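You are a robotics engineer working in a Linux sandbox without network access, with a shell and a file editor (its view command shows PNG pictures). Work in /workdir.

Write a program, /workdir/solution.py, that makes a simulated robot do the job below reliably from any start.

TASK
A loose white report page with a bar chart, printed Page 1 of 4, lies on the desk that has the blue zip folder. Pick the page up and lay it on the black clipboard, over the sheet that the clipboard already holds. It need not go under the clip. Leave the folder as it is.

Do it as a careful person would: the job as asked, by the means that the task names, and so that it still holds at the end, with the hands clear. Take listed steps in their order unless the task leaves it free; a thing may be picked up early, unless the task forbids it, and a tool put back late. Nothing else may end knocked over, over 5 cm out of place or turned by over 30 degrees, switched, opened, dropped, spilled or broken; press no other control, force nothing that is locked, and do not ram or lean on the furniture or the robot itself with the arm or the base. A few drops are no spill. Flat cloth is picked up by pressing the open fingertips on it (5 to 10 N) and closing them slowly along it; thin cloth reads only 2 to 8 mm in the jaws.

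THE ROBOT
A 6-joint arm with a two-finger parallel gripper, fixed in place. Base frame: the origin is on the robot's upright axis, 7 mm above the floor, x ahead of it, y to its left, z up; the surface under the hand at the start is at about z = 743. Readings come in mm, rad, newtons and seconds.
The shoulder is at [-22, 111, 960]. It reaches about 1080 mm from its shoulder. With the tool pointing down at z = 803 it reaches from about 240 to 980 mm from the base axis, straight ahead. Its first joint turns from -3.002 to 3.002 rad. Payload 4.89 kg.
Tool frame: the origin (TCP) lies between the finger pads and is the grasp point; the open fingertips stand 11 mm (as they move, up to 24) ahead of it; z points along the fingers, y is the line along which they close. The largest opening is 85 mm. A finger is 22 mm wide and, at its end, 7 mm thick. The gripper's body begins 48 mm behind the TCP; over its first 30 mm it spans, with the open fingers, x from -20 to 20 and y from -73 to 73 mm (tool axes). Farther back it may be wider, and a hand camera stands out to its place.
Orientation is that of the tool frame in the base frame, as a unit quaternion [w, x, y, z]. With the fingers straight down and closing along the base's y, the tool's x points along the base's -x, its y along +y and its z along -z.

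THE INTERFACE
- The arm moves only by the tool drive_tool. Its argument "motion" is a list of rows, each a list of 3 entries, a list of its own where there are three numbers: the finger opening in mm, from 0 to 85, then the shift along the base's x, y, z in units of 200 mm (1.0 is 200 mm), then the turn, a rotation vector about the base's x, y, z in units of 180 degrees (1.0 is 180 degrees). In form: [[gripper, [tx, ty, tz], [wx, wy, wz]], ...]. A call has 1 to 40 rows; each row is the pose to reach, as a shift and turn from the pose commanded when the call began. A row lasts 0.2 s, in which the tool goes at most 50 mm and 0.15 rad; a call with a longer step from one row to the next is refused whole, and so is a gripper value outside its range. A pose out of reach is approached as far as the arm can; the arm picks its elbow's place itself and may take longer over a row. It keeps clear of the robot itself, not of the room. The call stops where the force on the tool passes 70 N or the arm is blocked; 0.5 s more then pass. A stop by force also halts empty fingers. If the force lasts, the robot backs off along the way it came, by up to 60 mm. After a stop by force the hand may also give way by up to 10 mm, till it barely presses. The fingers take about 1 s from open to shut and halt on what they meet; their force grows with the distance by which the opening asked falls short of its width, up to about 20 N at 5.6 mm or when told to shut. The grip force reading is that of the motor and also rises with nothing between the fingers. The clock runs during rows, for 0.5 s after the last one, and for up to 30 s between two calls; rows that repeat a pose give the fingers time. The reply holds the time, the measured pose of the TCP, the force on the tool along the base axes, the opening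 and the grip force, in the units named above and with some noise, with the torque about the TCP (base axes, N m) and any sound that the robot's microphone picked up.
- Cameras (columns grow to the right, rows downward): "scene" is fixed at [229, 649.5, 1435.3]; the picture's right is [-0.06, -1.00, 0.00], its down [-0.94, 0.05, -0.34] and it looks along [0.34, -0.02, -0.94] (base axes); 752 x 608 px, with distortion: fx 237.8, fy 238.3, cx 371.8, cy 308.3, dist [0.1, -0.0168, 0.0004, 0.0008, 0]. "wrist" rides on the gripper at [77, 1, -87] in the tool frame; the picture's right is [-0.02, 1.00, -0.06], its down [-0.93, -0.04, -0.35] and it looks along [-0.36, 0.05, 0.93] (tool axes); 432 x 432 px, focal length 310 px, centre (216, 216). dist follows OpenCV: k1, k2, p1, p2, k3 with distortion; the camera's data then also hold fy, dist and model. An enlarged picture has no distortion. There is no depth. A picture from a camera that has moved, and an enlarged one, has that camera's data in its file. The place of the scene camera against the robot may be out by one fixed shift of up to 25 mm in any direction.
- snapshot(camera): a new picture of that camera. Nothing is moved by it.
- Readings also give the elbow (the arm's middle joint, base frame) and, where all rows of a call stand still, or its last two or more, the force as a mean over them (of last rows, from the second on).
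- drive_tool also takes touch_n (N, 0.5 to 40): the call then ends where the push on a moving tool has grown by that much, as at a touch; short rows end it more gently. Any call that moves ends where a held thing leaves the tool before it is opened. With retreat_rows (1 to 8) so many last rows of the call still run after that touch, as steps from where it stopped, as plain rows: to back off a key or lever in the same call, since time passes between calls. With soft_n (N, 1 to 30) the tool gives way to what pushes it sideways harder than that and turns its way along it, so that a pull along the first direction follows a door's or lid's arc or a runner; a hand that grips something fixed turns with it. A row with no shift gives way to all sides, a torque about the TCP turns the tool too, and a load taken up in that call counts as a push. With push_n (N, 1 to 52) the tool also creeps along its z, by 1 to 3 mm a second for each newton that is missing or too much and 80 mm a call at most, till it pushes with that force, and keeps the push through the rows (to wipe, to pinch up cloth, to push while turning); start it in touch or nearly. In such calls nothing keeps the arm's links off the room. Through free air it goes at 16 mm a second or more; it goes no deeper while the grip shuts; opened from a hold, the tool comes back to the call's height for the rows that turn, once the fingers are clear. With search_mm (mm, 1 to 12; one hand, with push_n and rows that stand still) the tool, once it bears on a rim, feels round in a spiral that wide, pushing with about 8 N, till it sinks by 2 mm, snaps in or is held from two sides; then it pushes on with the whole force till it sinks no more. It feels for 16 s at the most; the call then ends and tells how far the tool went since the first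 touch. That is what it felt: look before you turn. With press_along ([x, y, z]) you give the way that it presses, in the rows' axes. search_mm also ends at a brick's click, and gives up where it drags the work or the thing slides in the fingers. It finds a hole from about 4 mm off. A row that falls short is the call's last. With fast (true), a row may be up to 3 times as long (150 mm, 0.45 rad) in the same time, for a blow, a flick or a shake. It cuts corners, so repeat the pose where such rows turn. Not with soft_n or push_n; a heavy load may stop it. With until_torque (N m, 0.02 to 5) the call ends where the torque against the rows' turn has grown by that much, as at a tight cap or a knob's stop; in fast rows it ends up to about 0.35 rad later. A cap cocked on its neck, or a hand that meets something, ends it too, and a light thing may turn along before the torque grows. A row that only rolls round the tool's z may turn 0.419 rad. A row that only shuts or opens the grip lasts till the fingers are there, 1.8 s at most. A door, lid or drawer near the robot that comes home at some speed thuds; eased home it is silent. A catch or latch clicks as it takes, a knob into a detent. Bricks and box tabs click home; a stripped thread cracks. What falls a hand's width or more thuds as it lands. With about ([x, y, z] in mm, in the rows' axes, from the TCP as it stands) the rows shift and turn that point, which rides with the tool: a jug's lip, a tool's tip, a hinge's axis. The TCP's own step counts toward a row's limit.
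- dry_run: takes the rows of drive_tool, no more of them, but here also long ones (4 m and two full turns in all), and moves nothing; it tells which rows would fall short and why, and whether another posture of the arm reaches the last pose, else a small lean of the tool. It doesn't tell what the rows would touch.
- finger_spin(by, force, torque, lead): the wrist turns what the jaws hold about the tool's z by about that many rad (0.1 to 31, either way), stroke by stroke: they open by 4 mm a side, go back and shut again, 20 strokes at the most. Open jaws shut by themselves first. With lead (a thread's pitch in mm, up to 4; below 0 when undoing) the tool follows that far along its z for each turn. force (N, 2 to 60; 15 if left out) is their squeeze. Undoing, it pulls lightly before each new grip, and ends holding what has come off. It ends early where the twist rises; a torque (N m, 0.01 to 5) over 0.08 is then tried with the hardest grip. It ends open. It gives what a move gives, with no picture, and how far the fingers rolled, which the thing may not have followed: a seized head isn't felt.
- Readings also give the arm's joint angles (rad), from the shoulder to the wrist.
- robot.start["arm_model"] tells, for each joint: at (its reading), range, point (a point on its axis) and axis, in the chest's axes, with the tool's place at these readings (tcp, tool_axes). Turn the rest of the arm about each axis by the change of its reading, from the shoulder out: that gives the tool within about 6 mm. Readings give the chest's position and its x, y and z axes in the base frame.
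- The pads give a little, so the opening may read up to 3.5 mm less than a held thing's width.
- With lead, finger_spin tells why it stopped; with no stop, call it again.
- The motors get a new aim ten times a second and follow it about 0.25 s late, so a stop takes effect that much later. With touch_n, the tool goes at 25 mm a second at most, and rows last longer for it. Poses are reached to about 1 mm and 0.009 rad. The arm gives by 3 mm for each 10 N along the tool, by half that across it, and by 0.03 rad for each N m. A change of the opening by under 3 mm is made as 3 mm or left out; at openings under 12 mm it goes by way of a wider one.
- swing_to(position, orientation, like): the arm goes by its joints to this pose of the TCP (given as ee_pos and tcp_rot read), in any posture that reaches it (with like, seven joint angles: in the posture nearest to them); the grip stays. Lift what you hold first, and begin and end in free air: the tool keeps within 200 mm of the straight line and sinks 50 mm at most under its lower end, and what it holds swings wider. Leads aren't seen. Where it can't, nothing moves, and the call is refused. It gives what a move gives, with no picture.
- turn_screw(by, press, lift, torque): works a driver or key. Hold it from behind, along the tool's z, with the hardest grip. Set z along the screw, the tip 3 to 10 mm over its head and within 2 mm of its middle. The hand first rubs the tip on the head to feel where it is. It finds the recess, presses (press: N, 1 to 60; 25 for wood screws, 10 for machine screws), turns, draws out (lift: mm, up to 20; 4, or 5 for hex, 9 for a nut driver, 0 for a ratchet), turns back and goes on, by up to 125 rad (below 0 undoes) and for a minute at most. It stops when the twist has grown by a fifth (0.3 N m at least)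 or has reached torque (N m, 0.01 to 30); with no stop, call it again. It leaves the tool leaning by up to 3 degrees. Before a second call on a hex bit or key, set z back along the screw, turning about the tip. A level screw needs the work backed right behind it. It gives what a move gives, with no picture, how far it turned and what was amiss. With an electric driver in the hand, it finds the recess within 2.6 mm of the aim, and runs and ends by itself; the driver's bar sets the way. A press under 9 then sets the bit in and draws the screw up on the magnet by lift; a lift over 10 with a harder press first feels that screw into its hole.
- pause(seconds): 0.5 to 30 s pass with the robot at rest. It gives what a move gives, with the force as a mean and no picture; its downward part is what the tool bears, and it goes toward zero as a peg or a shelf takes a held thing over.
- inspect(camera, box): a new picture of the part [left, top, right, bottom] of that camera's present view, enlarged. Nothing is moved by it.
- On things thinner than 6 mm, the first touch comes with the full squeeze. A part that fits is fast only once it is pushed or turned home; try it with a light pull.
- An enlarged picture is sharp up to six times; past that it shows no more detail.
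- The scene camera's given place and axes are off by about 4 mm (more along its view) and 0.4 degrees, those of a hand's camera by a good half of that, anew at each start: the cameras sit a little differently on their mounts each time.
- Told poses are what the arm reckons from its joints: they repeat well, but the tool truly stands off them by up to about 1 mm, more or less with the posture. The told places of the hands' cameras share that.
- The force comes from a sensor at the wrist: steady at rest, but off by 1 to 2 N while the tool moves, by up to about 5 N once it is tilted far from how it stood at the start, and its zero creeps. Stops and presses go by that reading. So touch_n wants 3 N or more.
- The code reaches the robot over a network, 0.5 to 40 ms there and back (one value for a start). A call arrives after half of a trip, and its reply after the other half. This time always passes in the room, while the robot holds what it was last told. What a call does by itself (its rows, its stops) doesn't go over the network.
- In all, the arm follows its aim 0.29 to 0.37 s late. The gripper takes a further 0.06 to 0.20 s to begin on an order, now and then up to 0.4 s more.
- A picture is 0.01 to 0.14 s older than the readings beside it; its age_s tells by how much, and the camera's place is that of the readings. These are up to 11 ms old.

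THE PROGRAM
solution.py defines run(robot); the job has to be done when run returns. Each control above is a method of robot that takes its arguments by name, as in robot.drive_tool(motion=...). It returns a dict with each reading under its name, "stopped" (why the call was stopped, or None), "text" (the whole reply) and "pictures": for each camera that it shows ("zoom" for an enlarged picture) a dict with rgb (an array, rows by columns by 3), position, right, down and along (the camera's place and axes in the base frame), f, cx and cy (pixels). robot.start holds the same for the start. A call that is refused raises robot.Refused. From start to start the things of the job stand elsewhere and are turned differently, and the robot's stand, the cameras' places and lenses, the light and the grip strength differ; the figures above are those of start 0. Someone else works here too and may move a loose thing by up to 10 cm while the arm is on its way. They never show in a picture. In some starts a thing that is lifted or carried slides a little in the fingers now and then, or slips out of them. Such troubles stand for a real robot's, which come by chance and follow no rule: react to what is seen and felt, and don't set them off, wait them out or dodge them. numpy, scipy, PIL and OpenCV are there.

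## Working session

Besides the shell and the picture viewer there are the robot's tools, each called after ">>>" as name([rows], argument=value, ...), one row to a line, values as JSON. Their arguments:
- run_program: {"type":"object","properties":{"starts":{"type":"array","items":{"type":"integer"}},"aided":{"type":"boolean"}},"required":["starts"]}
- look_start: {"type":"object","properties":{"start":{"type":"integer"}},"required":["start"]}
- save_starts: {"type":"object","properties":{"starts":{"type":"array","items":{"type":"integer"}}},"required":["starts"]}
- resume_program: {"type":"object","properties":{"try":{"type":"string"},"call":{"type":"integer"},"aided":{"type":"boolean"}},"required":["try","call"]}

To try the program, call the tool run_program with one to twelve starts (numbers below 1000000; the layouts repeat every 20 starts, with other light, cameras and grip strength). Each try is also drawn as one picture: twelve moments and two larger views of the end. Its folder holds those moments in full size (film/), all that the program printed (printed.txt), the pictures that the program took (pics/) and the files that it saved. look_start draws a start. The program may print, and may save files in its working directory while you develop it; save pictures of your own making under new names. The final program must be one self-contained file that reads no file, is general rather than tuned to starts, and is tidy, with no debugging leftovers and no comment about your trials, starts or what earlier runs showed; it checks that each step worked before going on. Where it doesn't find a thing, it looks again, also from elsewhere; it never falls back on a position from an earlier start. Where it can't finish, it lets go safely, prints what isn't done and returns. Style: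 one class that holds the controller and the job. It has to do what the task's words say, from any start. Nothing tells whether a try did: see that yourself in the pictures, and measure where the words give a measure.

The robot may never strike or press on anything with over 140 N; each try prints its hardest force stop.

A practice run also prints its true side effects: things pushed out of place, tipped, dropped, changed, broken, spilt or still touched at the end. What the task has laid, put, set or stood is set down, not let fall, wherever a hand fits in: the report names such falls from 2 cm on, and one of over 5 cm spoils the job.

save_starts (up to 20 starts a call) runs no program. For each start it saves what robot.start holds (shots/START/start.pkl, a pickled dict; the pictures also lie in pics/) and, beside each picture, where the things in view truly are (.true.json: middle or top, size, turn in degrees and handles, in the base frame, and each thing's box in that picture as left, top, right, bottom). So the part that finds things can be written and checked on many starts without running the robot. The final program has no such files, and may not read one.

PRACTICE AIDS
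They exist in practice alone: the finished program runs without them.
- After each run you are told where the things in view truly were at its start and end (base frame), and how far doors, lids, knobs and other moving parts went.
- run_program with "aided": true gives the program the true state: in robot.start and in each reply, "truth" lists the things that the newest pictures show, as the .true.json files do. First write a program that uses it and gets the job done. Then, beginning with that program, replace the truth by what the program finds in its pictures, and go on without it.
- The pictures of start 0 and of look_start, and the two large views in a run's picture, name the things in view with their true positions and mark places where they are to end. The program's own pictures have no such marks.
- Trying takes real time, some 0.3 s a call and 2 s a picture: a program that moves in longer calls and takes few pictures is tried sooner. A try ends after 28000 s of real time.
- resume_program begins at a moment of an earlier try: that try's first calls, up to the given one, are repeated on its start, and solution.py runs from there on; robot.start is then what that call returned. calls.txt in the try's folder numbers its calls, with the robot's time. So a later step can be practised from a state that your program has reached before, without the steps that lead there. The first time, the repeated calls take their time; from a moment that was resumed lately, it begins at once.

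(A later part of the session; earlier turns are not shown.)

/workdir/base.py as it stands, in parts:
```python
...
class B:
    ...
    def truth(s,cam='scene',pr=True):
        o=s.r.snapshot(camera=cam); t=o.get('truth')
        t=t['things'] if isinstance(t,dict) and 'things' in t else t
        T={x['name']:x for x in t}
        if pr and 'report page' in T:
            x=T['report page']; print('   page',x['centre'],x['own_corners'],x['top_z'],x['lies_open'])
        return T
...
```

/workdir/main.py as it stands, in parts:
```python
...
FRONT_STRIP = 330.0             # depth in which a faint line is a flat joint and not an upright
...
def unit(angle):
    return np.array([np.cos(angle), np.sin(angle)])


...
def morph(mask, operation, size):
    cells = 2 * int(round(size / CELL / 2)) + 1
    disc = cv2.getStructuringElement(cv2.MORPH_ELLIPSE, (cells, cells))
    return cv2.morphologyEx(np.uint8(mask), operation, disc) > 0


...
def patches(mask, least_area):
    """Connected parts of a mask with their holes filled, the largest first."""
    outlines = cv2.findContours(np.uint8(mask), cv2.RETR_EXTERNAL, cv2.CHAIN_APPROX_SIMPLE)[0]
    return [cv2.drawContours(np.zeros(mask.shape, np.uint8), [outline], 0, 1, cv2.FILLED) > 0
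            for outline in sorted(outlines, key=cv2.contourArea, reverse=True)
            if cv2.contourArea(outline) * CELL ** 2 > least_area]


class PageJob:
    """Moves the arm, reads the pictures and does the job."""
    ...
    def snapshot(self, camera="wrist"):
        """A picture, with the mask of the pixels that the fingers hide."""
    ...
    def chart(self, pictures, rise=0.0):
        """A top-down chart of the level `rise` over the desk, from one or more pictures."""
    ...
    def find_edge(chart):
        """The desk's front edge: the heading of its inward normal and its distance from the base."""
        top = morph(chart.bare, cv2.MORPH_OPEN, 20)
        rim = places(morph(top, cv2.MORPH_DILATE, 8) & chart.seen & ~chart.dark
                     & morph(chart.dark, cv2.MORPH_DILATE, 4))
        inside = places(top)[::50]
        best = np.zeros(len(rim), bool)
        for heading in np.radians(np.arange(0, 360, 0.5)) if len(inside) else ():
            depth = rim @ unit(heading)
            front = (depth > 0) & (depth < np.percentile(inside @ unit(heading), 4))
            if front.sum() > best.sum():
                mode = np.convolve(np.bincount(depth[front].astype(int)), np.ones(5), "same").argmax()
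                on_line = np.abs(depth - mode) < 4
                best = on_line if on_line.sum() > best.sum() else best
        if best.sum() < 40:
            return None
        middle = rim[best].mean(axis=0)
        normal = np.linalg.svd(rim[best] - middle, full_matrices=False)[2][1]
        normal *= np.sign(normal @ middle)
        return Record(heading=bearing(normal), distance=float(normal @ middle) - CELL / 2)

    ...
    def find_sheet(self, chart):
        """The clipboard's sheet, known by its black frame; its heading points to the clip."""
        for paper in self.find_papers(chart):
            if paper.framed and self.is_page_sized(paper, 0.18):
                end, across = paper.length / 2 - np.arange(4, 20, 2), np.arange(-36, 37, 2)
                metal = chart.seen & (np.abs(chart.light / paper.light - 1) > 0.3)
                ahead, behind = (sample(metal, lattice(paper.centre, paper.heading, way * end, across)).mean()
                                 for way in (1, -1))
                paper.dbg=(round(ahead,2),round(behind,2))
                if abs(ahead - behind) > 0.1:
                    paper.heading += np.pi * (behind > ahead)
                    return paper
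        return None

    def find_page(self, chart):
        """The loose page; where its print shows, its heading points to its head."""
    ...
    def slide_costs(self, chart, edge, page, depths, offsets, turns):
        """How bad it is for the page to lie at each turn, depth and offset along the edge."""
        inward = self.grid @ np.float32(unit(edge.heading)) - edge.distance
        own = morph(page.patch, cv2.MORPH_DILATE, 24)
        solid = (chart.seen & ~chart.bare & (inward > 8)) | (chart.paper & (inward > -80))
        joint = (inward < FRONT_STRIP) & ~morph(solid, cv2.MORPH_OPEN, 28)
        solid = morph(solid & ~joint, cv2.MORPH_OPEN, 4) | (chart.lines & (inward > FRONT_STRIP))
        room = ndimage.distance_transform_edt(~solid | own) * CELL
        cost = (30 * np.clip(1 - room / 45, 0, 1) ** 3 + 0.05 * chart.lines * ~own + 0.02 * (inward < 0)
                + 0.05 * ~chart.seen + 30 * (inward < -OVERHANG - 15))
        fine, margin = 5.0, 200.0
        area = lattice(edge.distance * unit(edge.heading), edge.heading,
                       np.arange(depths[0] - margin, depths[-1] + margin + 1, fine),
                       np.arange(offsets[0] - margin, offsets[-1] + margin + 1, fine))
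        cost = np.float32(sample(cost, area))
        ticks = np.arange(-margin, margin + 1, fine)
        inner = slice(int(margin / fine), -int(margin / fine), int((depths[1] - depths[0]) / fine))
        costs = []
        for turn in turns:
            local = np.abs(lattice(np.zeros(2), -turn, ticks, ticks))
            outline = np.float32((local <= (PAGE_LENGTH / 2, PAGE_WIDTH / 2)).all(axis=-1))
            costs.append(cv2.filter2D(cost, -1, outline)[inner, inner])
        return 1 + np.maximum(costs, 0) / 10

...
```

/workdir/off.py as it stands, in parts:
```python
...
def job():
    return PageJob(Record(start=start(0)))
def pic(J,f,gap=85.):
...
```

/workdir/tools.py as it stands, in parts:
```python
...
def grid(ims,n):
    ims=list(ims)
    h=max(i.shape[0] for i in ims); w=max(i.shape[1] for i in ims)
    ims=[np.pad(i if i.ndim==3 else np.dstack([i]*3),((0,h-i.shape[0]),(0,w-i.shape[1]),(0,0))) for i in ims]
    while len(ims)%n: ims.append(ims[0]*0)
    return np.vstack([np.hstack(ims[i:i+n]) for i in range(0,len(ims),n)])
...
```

```bash
cd /workdir && python - <<'E'
s=open('main.py').read()
s=s.replace("""        top = morph(chart.bare, cv2.MORPH_OPEN, 20)
""","""        tops = patches(morph(morph(chart.bare, cv2.MORPH_OPEN, 20) | chart.paper, cv2.MORPH_CLOSE, 16), 20000)
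        if not tops:
            return None
        top = tops[0] & morph(chart.bare, cv2.MORPH_OPEN, 20)
""")
s=s.replace("""+ 0.05 * ~chart.seen + 30""","""+ 1.0 * (~chart.seen & (inward > 0)) + 30""")
open('main.py','w').write(s)
E
python t1.py
```

```text
0 (array([477., 842.]), 60); 1 (array([541., 812.]), 56); 2 (array([347., 919.]), 69); 3 (array([372., 851.]), 66); 4 (array([457., 884.]), 63); 5 (array([526., 844.]), 58); 6 (array([338., 941.]), 70); 7 (array([424., 893.]), 65); 8 (array([546., 791.]), 55); 9 (array([399., 891.]), 66); 10 (array([315., 941.]), 72); 11 (array([381., 930.]), 68); 12 (array([361., 838.]), 67); 13 (array([320., 969.]), 72); 14 (array([332., 903.]), 70); 15 (array([299., 950.]), 73); 16 (array([310., 879.]), 71); 17 (array([316., 783.]), 68); 18 (array([473., 849.]), 61); 19 (array([338., 885.]), 69); 
10 (-1 -4 0.3deg 299x211 ) True (-2 1 -0.1deg 296x210 ((0.0), (1.0))) (-2 1 -0.1deg 296x210 ((0.0), (1.0))) 318.0 edge 44.8 353 0.4 0.8
    28 0.3 -210
13 (7 -1 0.4deg 279x209 ) True (-4 -0 0.7deg 289x205 ((0.0), (0.95))) None 314.0 edge 48.5 399 0.4 0.9
    47 0.2 -255
14 (-3 1 -0.1deg 297x211 ) True (-6 5 -0.3deg 282x201 ((1.0), (0.0))) (-5 4 -0.4deg 284x201 ((0.96), (0.0))) 307.0 edge 47.4 399 0.3 0.7
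    39 0.2 -210
15 (0 -1 0.1deg 296x209 ) True (-6 1 -0.2deg 317x225 ((0.0), (1.0))) (-7 1 -0.3deg 315x224 ((0.0), (0.91))) 342.0 edge 50.4 420 0.3 0.8
    28 0.3 -210
17 (0 1 0.2deg 300x212 ) True (-8 -1 0.4deg 280x200 ((0.0), (1.0))) (-7 -1 0.4deg 281x199 ((0.0), (1.0))) 301.0 edge 44.7 411 0.3 0.8
    28 0.3 -210
19 (5 1 0.3deg 300x212 ) True (-3 -5 0.3deg 299x210 ((1.0), (0.0))) (-5 -5 0.3deg 295x209 ((1.0), (0.0))) 320.0 edge 51.7 428 0.4 0.8
    32 0.2 -270
2 (-1 -2 0.2deg 297x210 ) True (-10 1 0.3deg 311x221 ((0.95), (0.0))) (-10 1 0.5deg 311x220 ((1.0), (0.0))) 336.0 edge 47.6 411 0.4 0.8
    28 0.3 -225
3 (5 -0 -0.2deg 301x212 ) True (-5 -4 0.1deg 297x210 ((1.0), (0.0))) (-6 -4 -0.1deg 295x210 ((0.98), (0.0))) 319.0 edge 42.6 353 0.3 0.8
    29 0.2 -240
5 (-3 3 0.0deg 295x209 ) True (-9 -3 0.0deg 277x197 ((0.0), (1.0))) (-9 -3 -0.4deg 276x195 ((0.0), (0.98))) 301.0 edge 39.7 445 0.3 0.7
    41 0.2 -210
11 (0 1 0.1deg 290x206 ) True (-6 -1 0.4deg 279x198 ((0.0), (1.0))) (-6 0 0.2deg 276x195 ((0.0), (0.92))) 304.0 edge 46.6 421 0.3 0.7
    28 0.2 -210
6 (0 -3 0.1deg 298x211 ) True (-11 0 0.3deg 307x219 ((0.74), (0.0))) (-9 -1 0.3deg 309x219 ((0.89), (0.0))) 334.0 edge 51.0 437 0.4 0.7
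    29 0.2 -210
8 (-3 1 0.1deg 295x209 ) True (-4 -3 -0.0deg 284x201 ((0.0), (0.9))) (-5 -2 -0.0deg 283x201 ((0.0), (1.0))) 308.0 edge 39.0 434 0.3 0.7
    33 0.2 -210
```

View /workdir/v/s.png

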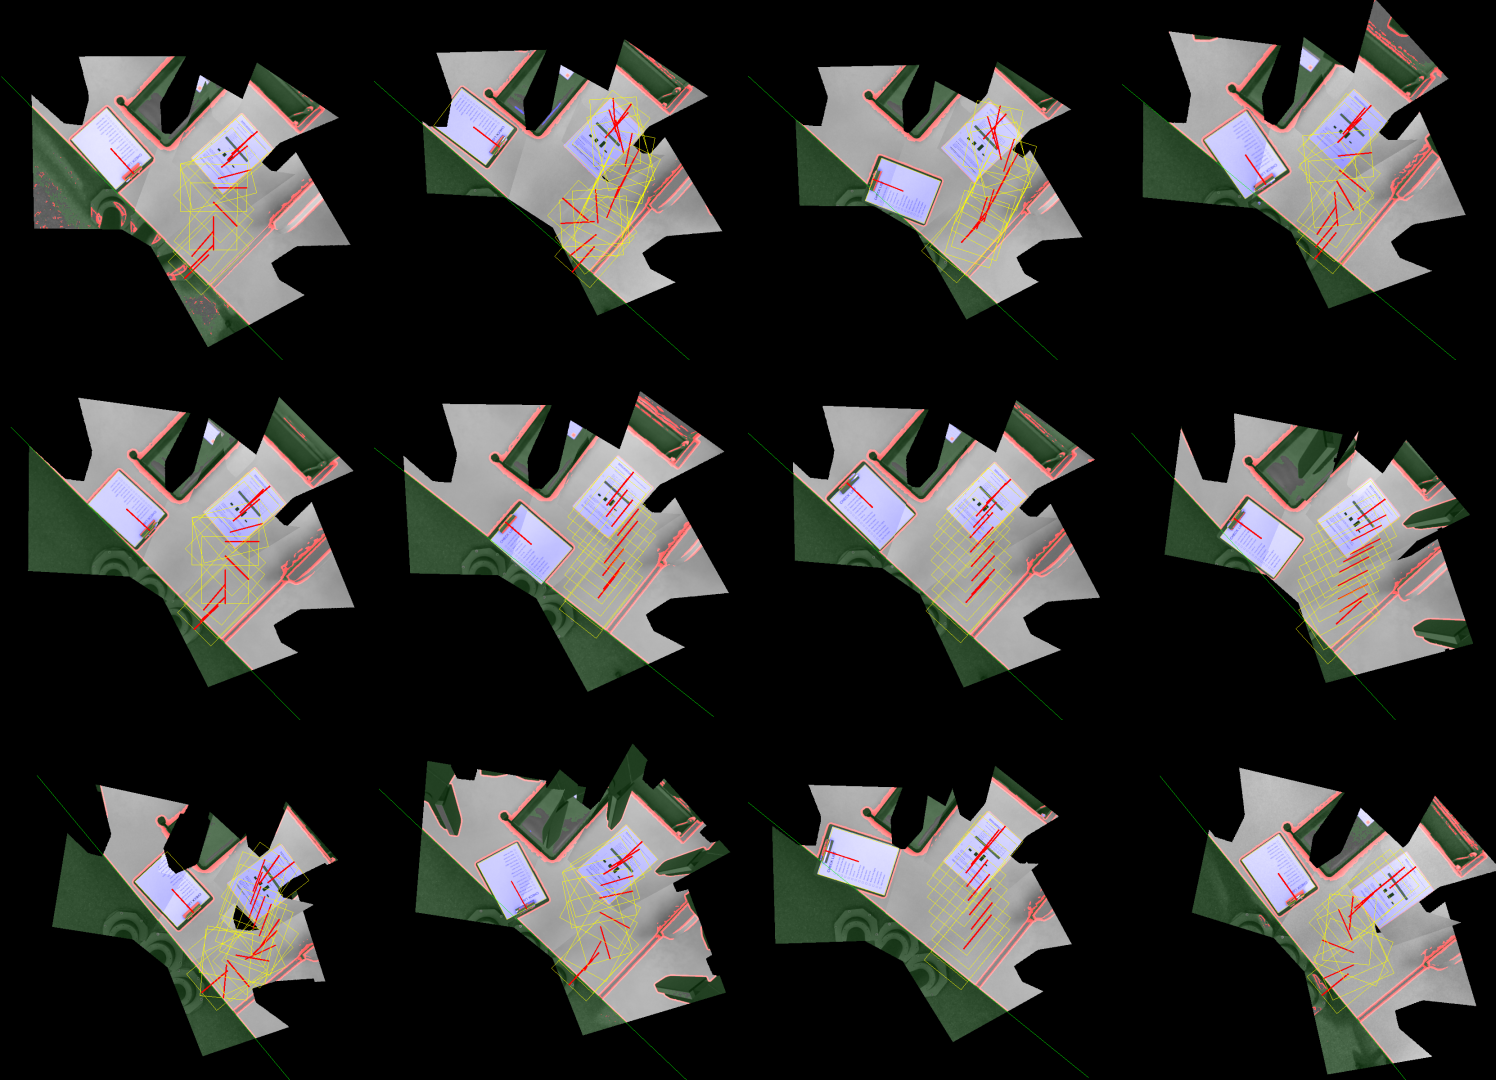

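```bash
cd /workdir && cat > t3.py <<'E'
from off import *
J=job(); ims=[]
for r in ['runs/007_start13','runs/007_start14','runs/007_start25','runs/007_start8']:
    s=int(r.split('start')[1])%20; T=truth(s); J.desk_z=T['clipboard']['foot_top_z'][0]+1
    P=[pic(J,f) for f in sorted(glob.glob(r+'/pics/*wrist.png'))[1:]]
    chart=J.chart(P[:4]); edge=J.find_edge(chart); page=J.find_page(J.chart(P[3:4]))
    inward = J.grid @ np.float32(unit(edge.heading)) - edge.distance
    own = morph(page.patch, cv2.MORPH_DILATE, 24)
    solid = (chart.seen & ~chart.bare & (inward > 8)) | (chart.paper & (inward > -80))
    joint = (inward < FRONT_STRIP) & ~morph(solid, cv2.MORPH_OPEN, 28)
    solid = morph(solid & ~joint, cv2.MORPH_OPEN, 4) | (chart.lines & (inward > FRONT_STRIP))
    im=np.dstack([np.clip(chart.light*170,0,255)]*3).astype(np.uint8); im[solid&~own,0]=255; im[own,2]=255
    ims.append(im[650:1100,650:1150][::-1])
Image.fromarray(grid(ims,2)).save('v/s.png')
E
python t3.py
```

```text
(no output)
```

View /workdir/v/s.png

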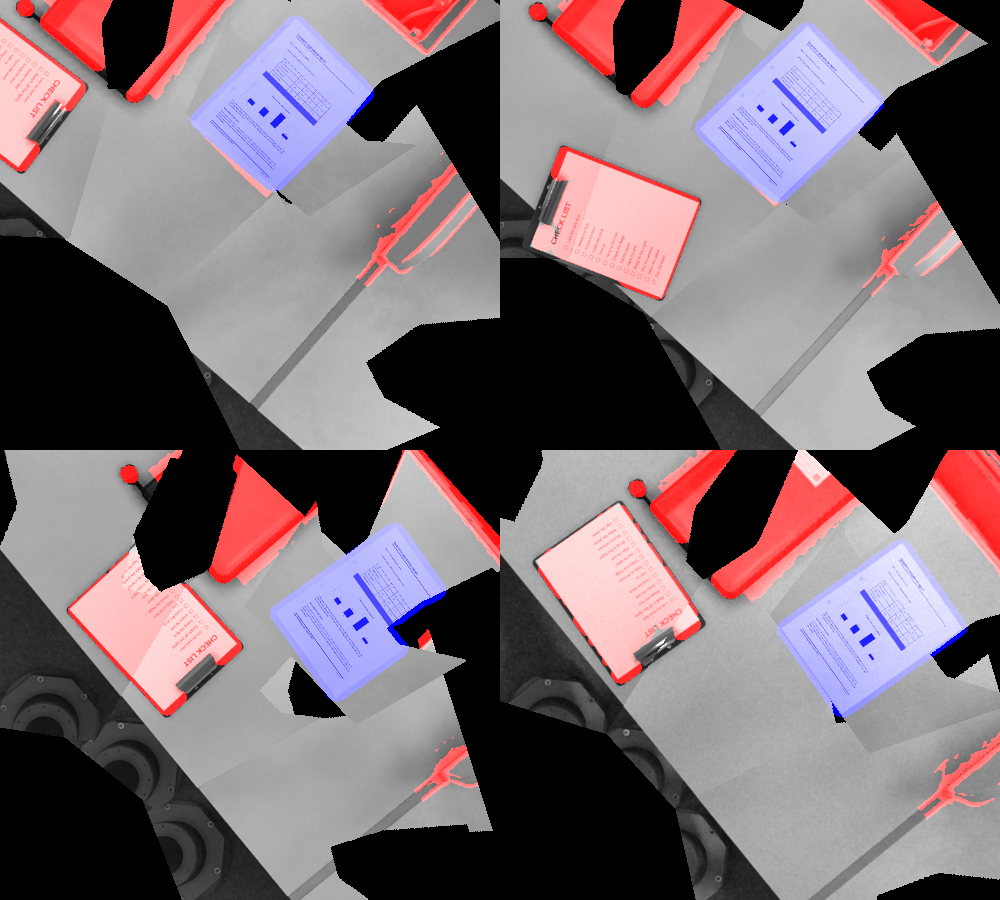

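```bash
cd /workdir && python - <<'E'
s=open('main.py').read()
s=s.replace("""        own = morph(page.patch, cv2.MORPH_DILATE, 24)
""","""        own = page.patch | (chart.paper & morph(page.patch, cv2.MORPH_DILATE, 40))
        own = morph(own, cv2.MORPH_DILATE, 24)
        unknown = morph(~chart.seen & (inward > 0), cv2.MORPH_OPEN, 60)
""")
s=s.replace("""+ 1.0 * (~chart.seen & (inward > 0)) + 30""","""+ 0.5 * unknown + 30""")
s=s.replace("                paper.dbg=(round(ahead,2),round(behind,2))\n","")
open('main.py','w').write(s)
E
cat > dev.py <<'E'


import traceback, json, time
class Spy:
    def __init__(s, robot):
        s.r = robot; s.start = robot.start; s.Refused = robot.Refused; s.n = 0; s.f = open('log.txt', 'w'); s.T = {}
        s.see(robot.start)
    def log(s, *a):
        print(*a, file=s.f, flush=True)
    def see(s, r):
        for t in r.get('truth') or []:
            n = t['name']
            if n in ('report page', 'clipboard') or 'folder' in n:
                v = (np.round(t.get('centre', t.get('top'))).tolist(), round(t.get('yaw', 0)))
                if s.T.get(n) != v:
                    s.T[n] = v; s.log('   TRUTH', n, v, np.round(t['own_corners']).tolist() if 'own_corners' in t else '')
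    def __getattr__(s, name):
        def call(**k):
            s.n += 1
            r = getattr(s.r, name)(**k)
            who = '>'.join(f.name for f in traceback.extract_stack()[:-1] if hasattr(PageJob, f.name) and f.name not in ('run',))
            if name == 'dry_run':
                s.log(s.n, who, 'dry', 'would fall short' not in r['text'])
            elif name in ('snapshot', 'inspect'):
                s.log(s.n, who, name, k.get('camera'))
            else:
                s.log(s.n, who, name, len(k.get('motion', [])), 't', round(r['time'], 1), np.round(r['ee_pos']).tolist(), 'F', np.round(r['contact_force'], 1).tolist(), 'gap', r['finger_gap'], r['stopped'] or '')
            s.see(r)
            return r
        return call

def spy_on(name):
    f = getattr(PageJob, name)
    static = isinstance(PageJob.__dict__[name], staticmethod)
    def g(self, *a, **k):
        try:
            r = f(*a, **k) if static else f(self, *a, **k)
        except Exception as e:
            self.robot.log('  !!', name, repr(e)); raise
        if isinstance(r, Record):
            self.robot.log('  ->', name, {k: (round(float(np.degrees(v)), 1) if k == 'heading' else np.round(v, 1).tolist()) for k, v in vars(r).items() if np.size(v) < 5})
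        elif name == 'plan_slide':
            self.robot.log('  ->', name, len(r), [(p.round().tolist(), round(np.degrees(t))) for p, t in r[::-5][::-1]])
        else:
            self.robot.log('  ->', name, r)
        return r
    setattr(PageJob, name, g)
for _n in ('find_page', 'find_edge', 'find_sheet', 'plan_slide', 'is_unmoved', 'lies_on', 'attempt'):
    spy_on(_n)

def run(robot):
    spy = Spy(robot)
    try:
        PageJob(spy).run()
    except Exception:
        spy.log(traceback.format_exc()); print(traceback.format_exc()[-300:])
    spy.snapshot(camera='scene')
E
sed -i 's/np.round(v, 1).tolist())/np.round(np.array(v, float), 1).tolist())/' dev.py
cat main.py dev.py > solution.py
```

```text
(no output)
```

>>> run_program(starts=[0,10,14,6], aided=true)

```text
start 0: the program ran to its end; ended at 94 s after 50 calls; force stops 0; side effects: none; picture: runs/010_start0/film.png
truly, at the start (base frame, mm): report page middle [675.0, 594.0, 744.0], its own corners [[494.0, 582.0, 744.0], [627.0, 419.0, 745.0], [857.0, 606.0, 744.0], [724.0, 769.0, 745.0]], 100% lying open; clipboard middle [160.0, 612.0, 752.0], turned -142.0 degrees
truly, at the end (base frame, mm): report page middle [152.0, 617.0, 750.0], its own corners [[138.0, 798.0, 747.0], [-24.0, 664.0, 748.0], [165.0, 437.0, 765.0], [327.0, 571.0, 764.0]], 100% lying open; clipboard middle [160.0, 612.0, 752.0], turned -142.0 degrees; zip tail tape middle [193.0, 831.0, 749.0], turned to -0.0 degrees (shut -60.0, open 60.0); zip end tab middle [185.0, 844.0, 746.0], turned to 0.0 degrees (shut -80.0, open 80.0); folder cover middle [436.0, 850.0, 768.0], turned to -0.0 degrees (shut 0.0, open 180.0)
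truly, parts that move: folder cover turns from 0 (shut) to 180 (open) degrees: -0 at the start, -0 to -0 on the way, -0 at the end; work desk cable flap turns from 0 (shut) to 92 (open) degrees: 92 at the start, 92 to 92 on the way, 92 at the end; zip tail tape turns from -60 (shut) to 60 (open) degrees: -0 at the start, -0 to -0 on the way, -0 at the end; zip end tab turns from -80 (shut) to 80 (open) degrees: 0 at the start, 0 to 0 on the way, 0 at the end

start 10: the program ran to its end; ended at 99 s after 56 calls; force stops 0; side effects: none; picture: runs/010_start10/film.png
truly, at the start (base frame, mm): report page middle [569.0, 621.0, 757.0], its own corners [[388.0, 602.0, 757.0], [527.0, 444.0, 757.0], [750.0, 639.0, 757.0], [612.0, 797.0, 757.0]], 100% lying open; clipboard middle [34.0, 636.0, 764.0], turned -138.0 degrees; folder cover middle [321.0, 868.0, 780.0], turned to -0.0 degrees (shut 0.0, open 180.0); zip folder middle [315.0, 874.0, 767.0], turned -44.0 degrees
truly, at the end (base frame, mm): report page middle [39.0, 626.0, 764.0], its own corners [[21.0, 806.0, 760.0], [-138.0, 668.0, 760.0], [56.0, 445.0, 778.0], [214.0, 583.0, 780.0]], 100% lying open; clipboard middle [35.0, 634.0, 764.0], turned -138.0 degrees; zip tail tape middle [78.0, 840.0, 762.0], turned to -0.0 degrees (shut -60.0, open 60.0); zip end tab middle [70.0, 853.0, 758.0], turned to 0.0 degrees (shut -80.0, open 80.0)
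truly, parts that move: folder cover turns from 0 (shut) to 180 (open) degrees: -0 at the start, -0 to -0 on the way, -0 at the end; work desk cable flap turns from 0 (shut) to 92 (open) degrees: 92 at the start, 92 to 92 on the way, 92 at the end; zip tail tape turns from -60 (shut) to 60 (open) degrees: -0 at the start, -0 to -0 on the way, -0 at the end; zip end tab turns from -80 (shut) to 80 (open) degrees: 0 at the start, 0 to 0 on the way, 0 at the end

start 14: the program ran to its end; ended at 26 s after 19 calls; force stops 0; side effects: none; picture: runs/010_start14/film.png
truly, at the start (base frame, mm): report page middle [583.0, 670.0, 752.0], its own corners [[403.0, 643.0, 753.0], [548.0, 491.0, 753.0], [762.0, 696.0, 752.0], [617.0, 848.0, 753.0]], 100% lying open; clipboard middle [224.0, 458.0, 760.0], turned 69.0 degrees
truly, at the end (base frame, mm): report page middle [583.0, 670.0, 752.0], its own corners [[403.0, 643.0, 753.0], [548.0, 491.0, 753.0], [762.0, 696.0, 752.0], [617.0, 848.0, 753.0]], 100% lying open; clipboard middle [224.0, 458.0, 760.0], turned 69.0 degrees; folder cover middle [324.0, 907.0, 776.0], turned to -0.0 degrees (shut 0.0, open 180.0); zip folder middle [317.0, 912.0, 763.0], turned -41.0 degrees
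truly, parts that move: folder cover turns from 0 (shut) to 180 (open) degrees: -0 at the start, -0 to -0 on the way, -0 at the end
^^^^^^^^^^^^^
  File "solution.py", line 676, in g
    r = f(*a, **k) if static else f(self, *a, **k)
                                  ~^^^^^^^^^^^^^^^
  File "solution.py", line 622, in attempt
    raise RuntimeError("the page is not seen lying flat")
RuntimeError: the page is not seen lying flat

start 6: the program ran to its end; ended at 92 s after 54 calls; force stops 0; side effects: none; picture: runs/010_start6/film.png
truly, at the start (base frame, mm): report page middle [584.0, 714.0, 760.0], its own corners [[406.0, 676.0, 760.0], [560.0, 534.0, 760.0], [761.0, 752.0, 759.0], [607.0, 894.0, 760.0]], 100% lying open; clipboard middle [21.0, 675.0, 768.0], turned 72.0 degrees
truly, at the end (base frame, mm): report page middle [27.0, 670.0, 766.0], its own corners [[141.0, 529.0, 764.0], [198.0, 731.0, 767.0], [-86.0, 811.0, 782.0], [-143.0, 609.0, 779.0]], 100% lying open; clipboard middle [21.0, 675.0, 768.0], turned 72.0 degrees; zip tail tape middle [72.0, 879.0, 765.0], turned to -0.0 degrees (shut -60.0, open 60.0); zip end tab middle [62.0, 891.0, 761.0], turned to 0.0 degrees (shut -80.0, open 80.0)
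truly, parts that move: folder cover turns from 0 (shut) to 180 (open) degrees: -0 at the start, -0 to -0 on the way, -0 at the end; work desk cable flap turns from 0 (shut) to 92 (open) degrees: 92 at the start, 92 to 92 on the way, 92 at the end; zip tail tape turns from -60 (shut) to 60 (open) degrees: -0 at the start, -0 to -0 on the way, -0 at the end; zip end tab turns from -80 (shut) to 80 (open) degrees: 0 at the start, 0 to 0 on the way, 0 at the end
```

```bash
cd /workdir && cat runs/010_start10/log.txt | cut -c1-220; tail -32 runs/010_start14/log.txt | cut -c1-220 | head -20
```

```text
   TRUTH report page ([569.0, 621.0, 757.0], 0) [[388.0, 602.0, 757.0], [527.0, 444.0, 757.0], [750.0, 639.0, 757.0], [612.0, 797.0, 757.0]]
   TRUTH clipboard ([34.0, 636.0, 764.0], -138) 
   TRUTH folder cover ([321.0, 868.0, 780.0], 0) 
   TRUTH zip folder ([315.0, 874.0, 767.0], -44) 
1 attempt>survey>find_desk>snapshot snapshot scene
2 attempt>survey>find_desk>rise>move drive_tool 5 t 2.1 [362.0, 508.0, 1090.0] F [0.0, 0.0, -0.5] gap 85.0 
3 attempt>survey>look_at>can_reach dry True
4 attempt>survey>look_at>move drive_tool 9 t 4.5 [559.0, 313.0, 1179.0] F [-0.3, 0.8, -0.2] gap 85.0 
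5 attempt>survey>look_at>snapshot snapshot wrist
6 attempt>survey>look_at>can_reach dry True
7 attempt>survey>look_at>move drive_tool 10 t 7.2 [328.0, 550.0, 1179.0] F [-0.5, 0.8, -0.3] gap 85.0 
8 attempt>survey>look_at>snapshot snapshot wrist
9 attempt>survey>look_at>can_reach dry True
10 attempt>survey>look_at>move drive_tool 10 t 9.8 [9.0, 641.0, 1179.0] F [0.2, 1.4, -0.6] gap 85.0 
11 attempt>survey>look_at>snapshot snapshot wrist
12 attempt>survey>feel_desk>move drive_tool 19 t 14.8 [472.0, 276.0, 805.0] F [0.2, 0.1, 0.3] gap 85.0 
13 attempt>survey>feel_desk>touch_down drive_tool 37 t 18.9 [472.0, 276.0, 766.0] F [-0.2, -0.1, 0.9] gap 85.0 stopped in row 18: the force on the tool changed by as much as was asked; the commanded pose now lies on the 
14 attempt>survey>feel_desk>touch_down drive_tool 5 t 20.6 [472.0, 276.0, 766.0] F [-0.9, -0.4, 5.3] gap 85.8 
15 attempt>survey>feel_desk>rise>move drive_tool 7 t 22.6 [472.0, 276.0, 953.0] F [0.2, -0.3, -0.4] gap 85.0 
  -> find_page {'centre': [573.0, 618.8], 'heading': 221.0, 'light': 1.2, 'length': 298.8, 'width': 208.0, 'whole': 1.0, 'framed': 0.0, 'face_up': 1.0}
  -> find_edge {'heading': 44.7, 'distance': 353.6}
  -> find_sheet {'centre': [33.5, 638.6], 'heading': 311.6, 'light': 1.3, 'length': 297.0, 'width': 210.4, 'whole': 1.0, 'framed': 1.0}
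16 attempt>look_at>can_reach dry True
17 attempt>look_at>move drive_tool 10 t 26.1 [557.0, 598.0, 1050.0] F [0.0, -0.4, -0.4] gap 85.0 
18 attempt>look_at>snapshot snapshot wrist
  -> find_page {'centre': [571.5, 616.2], 'heading': 41.4, 'light': 1.2, 'length': 298.9, 'width': 211.0, 'whole': 1.0, 'framed': 0.0, 'face_up': 1.0}
19 attempt>plan_slide>can_reach dry False
20 attempt>plan_slide>can_reach dry False
21 attempt>plan_slide>can_reach dry False
22 attempt>plan_slide>can_reach dry True
  -> plan_slide 28 [([565.0, 602.0], 3), ([523.0, 538.0], -12), ([490.0, 464.0], -42), ([490.0, 358.0], -117), ([489.0, 252.0], -177), ([489.0, 146.0], -177)]
23 attempt>slide>can_reach dry True
24 attempt>slide>move drive_tool 15 t 30.7 [572.0, 616.0, 780.0] F [0.2, -0.1, 0.3] gap 85.0 
25 attempt>slide>is_unmoved>snapshot snapshot wrist
  -> is_unmoved True
26 attempt>slide>touch_down drive_tool 11 t 33.1 [572.0, 616.0, 767.0] F [-0.2, -0.3, 1.1] gap 85.0 stopped in row 8: the force on the tool changed by as much as was asked; the commanded pose now lies on the row's line, 
   TRUTH report page ([569.0, 621.0, 756.0], 0) [[389.0, 602.0, 756.0], [527.0, 444.0, 756.0], [750.0, 640.0, 756.0], [612.0, 798.0, 756.0]]
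27 attempt>slide>touch_down drive_tool 5 t 34.7 [573.0, 616.0, 767.0] F [-0.7, -0.6, 4.7] gap 85.0 
   TRUTH report page ([570.0, 621.0, 756.0], 0) [[389.0, 602.0, 756.0], [527.0, 444.0, 756.0], [751.0, 640.0, 756.0], [612.0, 798.0, 756.0]]
28 attempt>slide>move drive_tool 12 t 37.8 [513.0, 507.0, 767.0] F [0.6, 1.0, 4.7] gap 85.8 
   TRUTH report page ([513.0, 512.0, 756.0], 0) [[343.0, 576.0, 756.0], [396.0, 373.0, 756.0], [683.0, 448.0, 756.0], [630.0, 651.0, 756.0]]
29 attempt>slide>move drive_tool 25 t 43.4 [489.0, 315.0, 767.0] F [0.5, 0.8, 4.8] gap 85.8 
   TRUTH report page ([494.0, 314.0, 756.0], 0) [[635.0, 429.0, 756.0], [432.0, 485.0, 756.0], [353.0, 198.0, 756.0], [556.0, 143.0, 756.0]]
30 attempt>slide>move drive_tool 17 t 47.6 [488.0, 145.0, 767.0] F [-0.4, 1.1, 4.9] gap 85.8 
   TRUTH report page ([492.0, 142.0, 755.0], 0) [[671.0, 171.0, 756.0], [524.0, 321.0, 756.0], [313.0, 114.0, 745.0], [460.0, -36.0, 745.0]]
31 attempt>slide>rise>move drive_tool 5 t 49.2 [486.0, 146.0, 904.0] F [0.0, 0.2, -0.6] gap 85.0 
   TRUTH report page ([491.0, 142.0, 755.0], 0) [[671.0, 170.0, 756.0], [524.0, 320.0, 756.0], [313.0, 114.0, 744.0], [459.0, -36.0, 743.0]]
32 attempt>pick_up>look_at>can_reach dry True
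33 attempt>pick_up>look_at>move drive_tool 12 t 52.3 [538.0, 157.0, 1034.0] F [0.0, -0.5, -0.3] gap 85.0 
34 attempt>pick_up>look_at>snapshot snapshot wrist
  -> find_page {'centre': [493.3, 138.4], 'heading': 224.6, 'light': 1.2, 'length': 292.8, 'width': 210.5, 'whole': 1.0, 'framed': 0.0, 'face_up': 1.0}
  -> find_edge {'heading': 45.2, 'distance': 350.6}
35 attempt>pick_up>move drive_tool 17 t 56.5 [356.0, 9.0, 752.0] F [2.0, -3.4, 2.1] gap 56.3 
36 attempt>pick_up>move drive_tool 6 t 58.4 [395.0, 47.0, 752.0] F [1.3, -3.2, 1.3] gap 56.3 
37 attempt>pick_up>set_fingers drive_tool 5 t 61.2 [396.0, 48.0, 752.0] F [1.6, -3.4, 1.6] gap 1.0 
   TRUTH report page ([491.0, 141.0, 755.0], 0) [[671.0, 170.0, 756.0], [524.0, 320.0, 756.0], [312.0, 113.0, 750.0], [458.0, -37.0, 749.0]]
38 attempt>pick_up>carry>move drive_tool 22 t 66.2 [552.0, 202.0, 1065.0] F [0.6, -3.2, 0.9] gap 1.0 
   TRUTH report page ([563.0, 212.0, 934.0], 0) [[639.0, 141.0, 785.0], [495.0, 293.0, 785.0], [475.0, 274.0, 1080.0], [624.0, 126.0, 1081.0]]
39 attempt>lay_on_sheet>carry>move drive_tool 23 t 71.5 [344.0, 481.0, 1076.0] F [0.6, -2.4, 0.9] gap 1.0 
   TRUTH report page ([345.0, 481.0, 943.0], 0) [[440.0, 434.0, 795.0], [253.0, 530.0, 794.0], [251.0, 529.0, 1091.0], [438.0, 434.0, 1092.0]]
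40 attempt>lay_on_sheet>snapshot snapshot wrist
  -> find_sheet None
41 attempt>lay_on_sheet>carry>move drive_tool 10 t 74.2 [414.0, 410.0, 1075.0] F [0.0, -2.1, 0.9] gap 1.0 
   TRUTH report page ([414.0, 410.0, 942.0], 0) [[505.0, 356.0, 794.0], [326.0, 464.0, 793.0], [323.0, 464.0, 1090.0], [505.0, 358.0, 1091.0]]
42 attempt>lay_on_sheet>snapshot snapshot wrist
  -> find_sheet None
43 attempt>lay_on_sheet>carry>move drive_tool 15 t 78.0 [280.0, 546.0, 1075.0] F [0.5, -1.9, 0.8] gap 1.0 
   TRUTH report page ([281.0, 546.0, 942.0], 0) [[380.0, 509.0, 794.0], [185.0, 585.0, 793.0], [182.0, 583.0, 1090.0], [378.0, 509.0, 1091.0]]
44 attempt>lay_on_sheet>snapshot snapshot wrist
  -> find_sheet {'centre': [37.1, 624.7], 'heading': 311.8, 'light': 1.2, 'length': 326.3, 'width': 210.7, 'whole': 1.0, 'framed': 1.0}
45 attempt>lay_on_sheet>laying_way>can_reach dry True
46 attempt>lay_on_sheet>carry>move drive_tool 22 t 83.2 [-56.0, 728.0, 1060.0] F [0.5, -2.0, 1.5] gap 1.0 
   TRUTH report page ([-78.0, 753.0, 939.0], 0) [[-2.0, 825.0, 792.0], [-165.0, 693.0, 793.0], [-127.0, 651.0, 1073.0], [29.0, 791.0, 1075.0]]
47 attempt>lay_on_sheet>is_unmoved>snapshot snapshot wrist
  -> is_unmoved True
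48 attempt>lay_on_sheet>lay_down>carry>move drive_tool 21 t 88.3 [118.0, 535.0, 800.0] F [-0.3, -1.3, 1.2] gap 1.0 
   TRUTH report page ([37.0, 628.0, 767.0], 0) [[20.0, 807.0, 760.0], [-138.0, 670.0, 760.0], [47.0, 456.0, 808.0], [206.0, 593.0, 809.0]]
49 attempt>lay_on_sheet>lay_down>set_fingers drive_tool 2 t 89.5 [118.0, 535.0, 801.0] F [-0.5, -1.1, 2.7] gap 14.0 
   TRUTH report page ([37.0, 627.0, 766.0], 0) [[20.0, 807.0, 760.0], [-138.0, 670.0, 760.0], [49.0, 454.0, 802.0], [207.0, 592.0, 803.0]]
50 attempt>lay_on_sheet>lay_down>move drive_tool 10 t 92.1 [154.0, 494.0, 815.0] F [-0.1, -1.0, 1.3] gap 14.3 
   TRUTH report page ([39.0, 626.0, 764.0], 0) [[21.0, 806.0, 760.0], [-138.0, 668.0, 760.0], [56.0, 445.0, 778.0], [214.0, 583.0, 780.0]]
   TRUTH clipboard ([35.0, 634.0, 764.0], -138) 
51 attempt>lay_on_sheet>lay_down>rise>move drive_tool 4 t 93.6 [154.0, 494.0, 916.0] F [-0.4, -1.3, 0.4] gap 14.3 
52 attempt>set_fingers drive_tool 2 t 95.6 [154.0, 494.0, 916.0] F [-0.3, -1.4, 0.6] gap 84.7 
53 attempt>lies_on>look_at>can_reach dry True
54 attempt>lies_on>look_at>move drive_tool 11 t 98.4 [43.0, 675.0, 1084.0] F [-0.7, 1.3, -0.4] gap 84.7 
55 attempt>lies_on>look_at>snapshot snapshot wrist
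  -> lies_on True
  -> attempt True
56  snapshot scene
9 attempt>survey>look_at>can_reach dry True
10 attempt>survey>look_at>move drive_tool 10 t 8.8 [23.0, 633.0, 1180.0] F [2.1, 1.1, 0.7] gap 85.1 
11 attempt>survey>look_at>snapshot snapshot wrist
12 attempt>survey>feel_desk>move drive_tool 19 t 13.8 [518.0, 334.0, 805.0] F [0.4, 0.2, -0.1] gap 85.1 
13 attempt>survey>feel_desk>touch_down drive_tool 37 t 18.3 [518.0, 334.0, 762.0] F [-0.2, 0.3, 0.8] gap 85.1 stopped in row 20: the force on the tool changed by as much as was asked; the commanded pose now lies on the r
14 attempt>survey>feel_desk>touch_down drive_tool 5 t 19.9 [518.0, 334.0, 762.0] F [-1.5, -0.2, 5.5] gap 85.1 
15 attempt>survey>feel_desk>rise>move drive_tool 7 t 21.9 [518.0, 334.0, 949.0] F [0.0, 0.1, -0.2] gap 85.1 
  -> find_page {'centre': [563.7, 683.7], 'heading': 44.4, 'light': 1.2, 'length': 294.0, 'width': 163.1, 'whole': 0.0, 'framed': 0.0, 'face_up': 1.0}
  -> find_edge {'heading': 47.4, 'distance': 398.3}
  -> find_sheet {'centre': [228.5, 451.0], 'heading': 158.6, 'light': 1.2, 'length': 281.3, 'width': 201.7, 'whole': 1.0, 'framed': 1.0}
16 attempt>look_at>can_reach dry True
17 attempt>look_at>move drive_tool 10 t 25.4 [542.0, 660.0, 1045.0] F [0.1, 0.4, 0.1] gap 85.1 
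   TRUTH folder cover ([324.0, 907.0, 776.0], 0) 
   TRUTH zip folder ([317.0, 912.0, 763.0], -41) 
18 attempt>look_at>snapshot snapshot wrist
  -> find_page {'centre': [579.5, 667.9], 'heading': 43.8, 'light': 1.1, 'length': 298.5, 'width': 211.4, 'whole': 0.0, 'framed': 0.0, 'face_up': 1.0}
  !! attempt RuntimeError('the page is not seen lying flat')
Traceback (most recent call last):
  File "solution.py", line 693, in run
    PageJob(spy).run()
```

View /workdir/runs/010_start6/film.png

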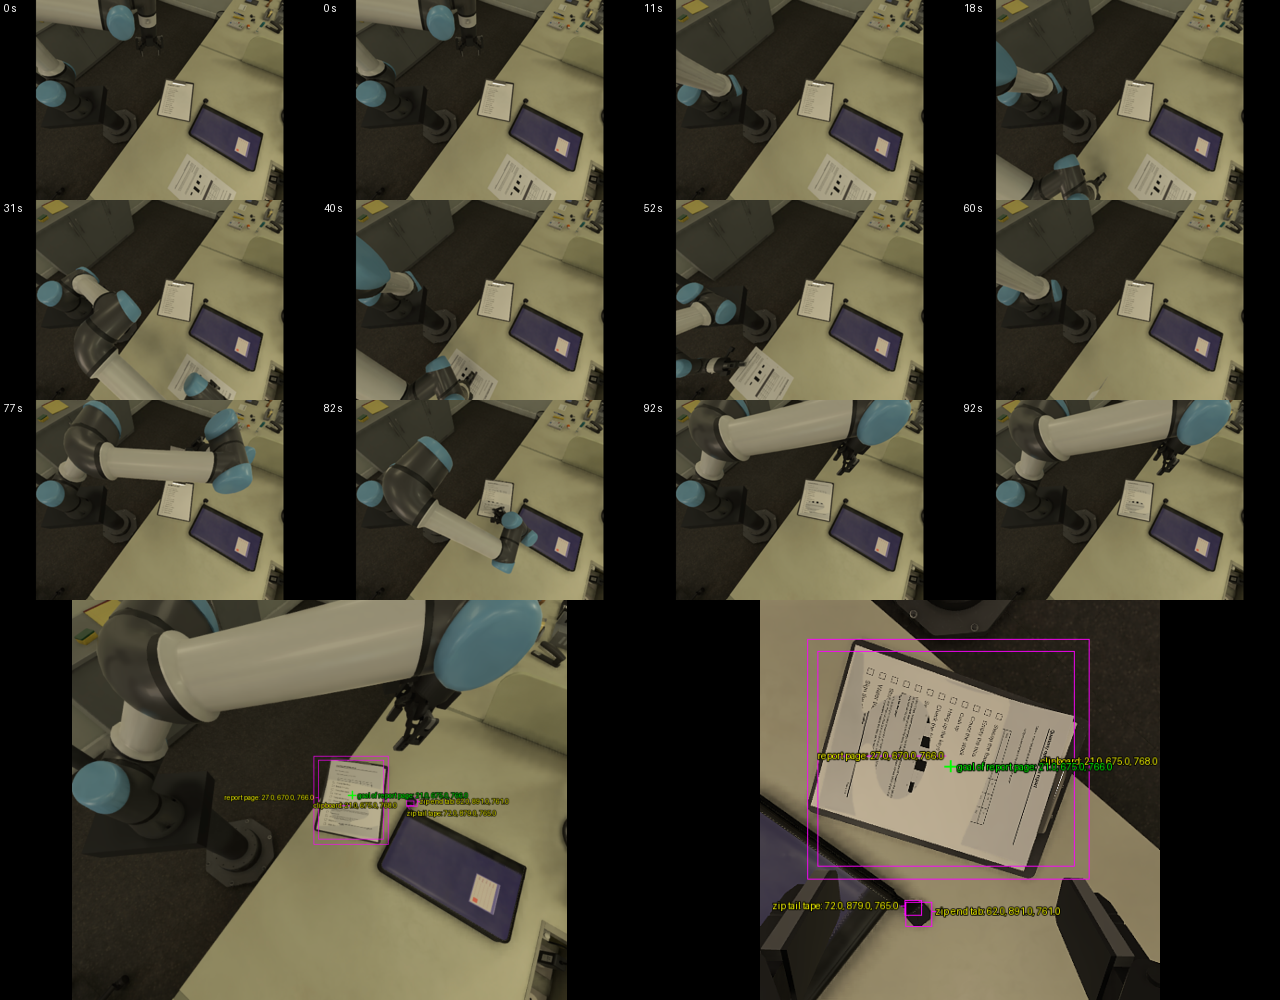

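```bash
cd /workdir && cat > sh.py <<'E'
import sys,glob
from tools import *
# sh.py ncols size run:pic,pic ...
n=int(sys.argv[1]); size=int(sys.argv[2]); ims=[]
for a in sys.argv[3:]:
    run,sel=a.split(':')
    for k in sel.split(','):
        fs=sorted(glob.glob(f'runs/{run}/pics/*wrist.png')) if k.startswith('-') else None
        f=fs[int(k)] if fs else glob.glob(f'runs/{run}/pics/{int(k):03d}_*.png')[0]
        im=np.array(Image.open(f).convert('RGB')); im=np.clip(im*min(2.5,230/np.percentile(im,99)),0,255).astype(np.uint8)
        im=cv2.resize(im,(size,int(size*im.shape[0]/im.shape[1])),interpolation=cv2.INTER_AREA)
        cv2.putText(im,run[4:]+' '+f.split('/')[-1][:3],(5,15),0,.5,(255,0,0),1); ims.append(im)
Image.fromarray(grid(ims,n)).save('v/s.png')
E
grep -n "lay_on_sheet>.*snapshot\|find_sheet\|set_fingers" runs/010_start{0,6}/log.txt | cut -c1-200; python sh.py 4 360 010_start10:34,40,42,44,47,55 010_start14:5,18 010_start0:-3,-1 010_start6:-3,-2
```

```text
runs/010_start0/log.txt:20:  -> find_sheet {'centre': [157.8, 612.7], 'heading': 308.3, 'light': 1.3, 'length': 290.9, 'width': 206.8, 'whole': 1.0, 'framed': 1.0}
runs/010_start0/log.txt:52:35 attempt>pick_up>set_fingers drive_tool 5 t 62.9 [423.0, 86.0, 740.0] F [-2.5, -2.4, 0.7] gap 1.6 
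runs/010_start0/log.txt:58:38 attempt>lay_on_sheet>snapshot snapshot wrist
runs/010_start0/log.txt:59:  -> find_sheet {'centre': [152.7, 614.3], 'heading': 308.4, 'light': 1.3, 'length': 294.0, 'width': 207.7, 'whole': 1.0, 'framed': 1.0}
runs/010_start0/log.txt:64:41 attempt>lay_on_sheet>is_unmoved>snapshot snapshot wrist
runs/010_start0/log.txt:69:43 attempt>lay_on_sheet>lay_down>set_fingers drive_tool 2 t 85.2 [228.0, 520.0, 788.0] F [-1.6, 0.6, 3.7] gap 14.4 
runs/010_start0/log.txt:74:46 attempt>set_fingers drive_tool 2 t 91.5 [262.0, 477.0, 903.0] F [-1.5, 1.1, 3.0] gap 85.2 
runs/010_start6/log.txt:20:  -> find_sheet {'centre': [30.2, 672.1], 'heading': 162.2, 'light': 1.3, 'length': 309.8, 'width': 219.3, 'whole': 1.0, 'framed': 1.0}
runs/010_start6/log.txt:52:35 attempt>pick_up>set_fingers drive_tool 5 t 55.1 [412.0, 182.0, 755.0] F [-0.6, 0.9, 0.3] gap 1.2 
runs/010_start6/log.txt:58:38 attempt>lay_on_sheet>snapshot snapshot wrist
runs/010_start6/log.txt:59:  -> find_sheet None
runs/010_start6/log.txt:62:40 attempt>lay_on_sheet>snapshot snapshot wrist
runs/010_start6/log.txt:63:  -> find_sheet None
runs/010_start6/log.txt:66:42 attempt>lay_on_sheet>snapshot snapshot wrist
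runs/010_start6/log.txt:67:  -> find_sheet {'centre': [26.8, 671.3], 'heading': 162.2, 'light': 1.3, 'length': 310.5, 'width': 219.4, 'whole': 1.0, 'framed': 1.0}
runs/010_start6/log.txt:72:45 attempt>lay_on_sheet>is_unmoved>snapshot snapshot wrist
runs/010_start6/log.txt:76:47 attempt>lay_on_sheet>lay_down>set_fingers drive_tool 2 t 83.0 [142.0, 635.0, 802.0] F [-0.4, 1.4, -0.7] gap 13.9 
runs/010_start6/log.txt:81:50 attempt>set_fingers drive_tool 2 t 89.2 [194.0, 618.0, 917.0] F [-0.2, 1.4, -1.2] gap 85.2 Traceback (most recent call last):
  File "/workdir/sh.py", line 9, in <module>
    f=fs[int(k)] if fs else glob.glob(f'runs/{run}/pics/{int(k):03d}_*.png')[0]
                            ~~~~~~~~~~~~~~~~~~~~~~~~~~~~~~~~~~~~~~~~~~~~~~~~^^^
IndexError: list index out of range
```

View /workdir/v/s.png

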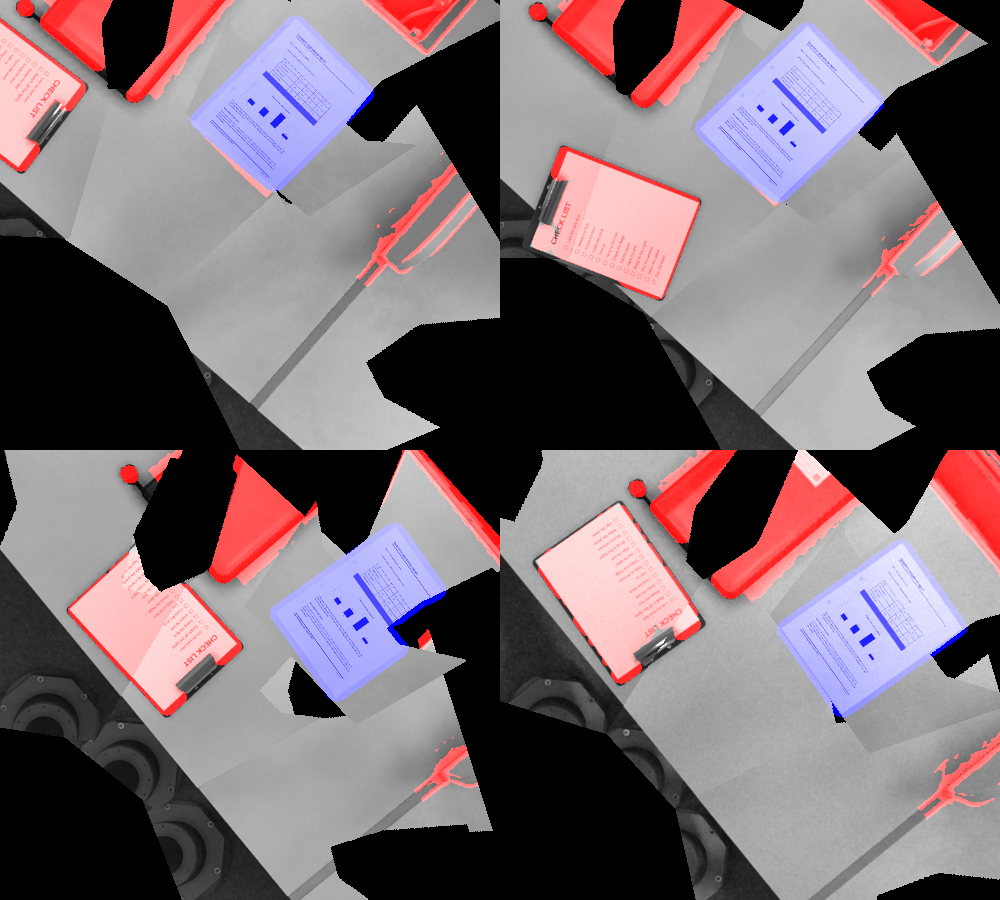

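```bash
cd /workdir && ls runs/010_start10/pics/*.png | xargs -n1 basename | tr '\n' ' '; python sh.py 4 360 010_start10:-6,-5,-4,-3,-2,-1 010_start14:-4,-1 010_start0:-3,-1 010_start6:-5,-2
```

```text
000_scene.png 000_wrist.png 001_scene.png 005_wrist.png 009_wrist.png 012_wrist.png 022_wrist.png 029_wrist.png 041_wrist.png 050_wrist.png 052_wrist.png 055_wrist.png 059_wrist.png 069_wrist.png 070_scene.png 
```

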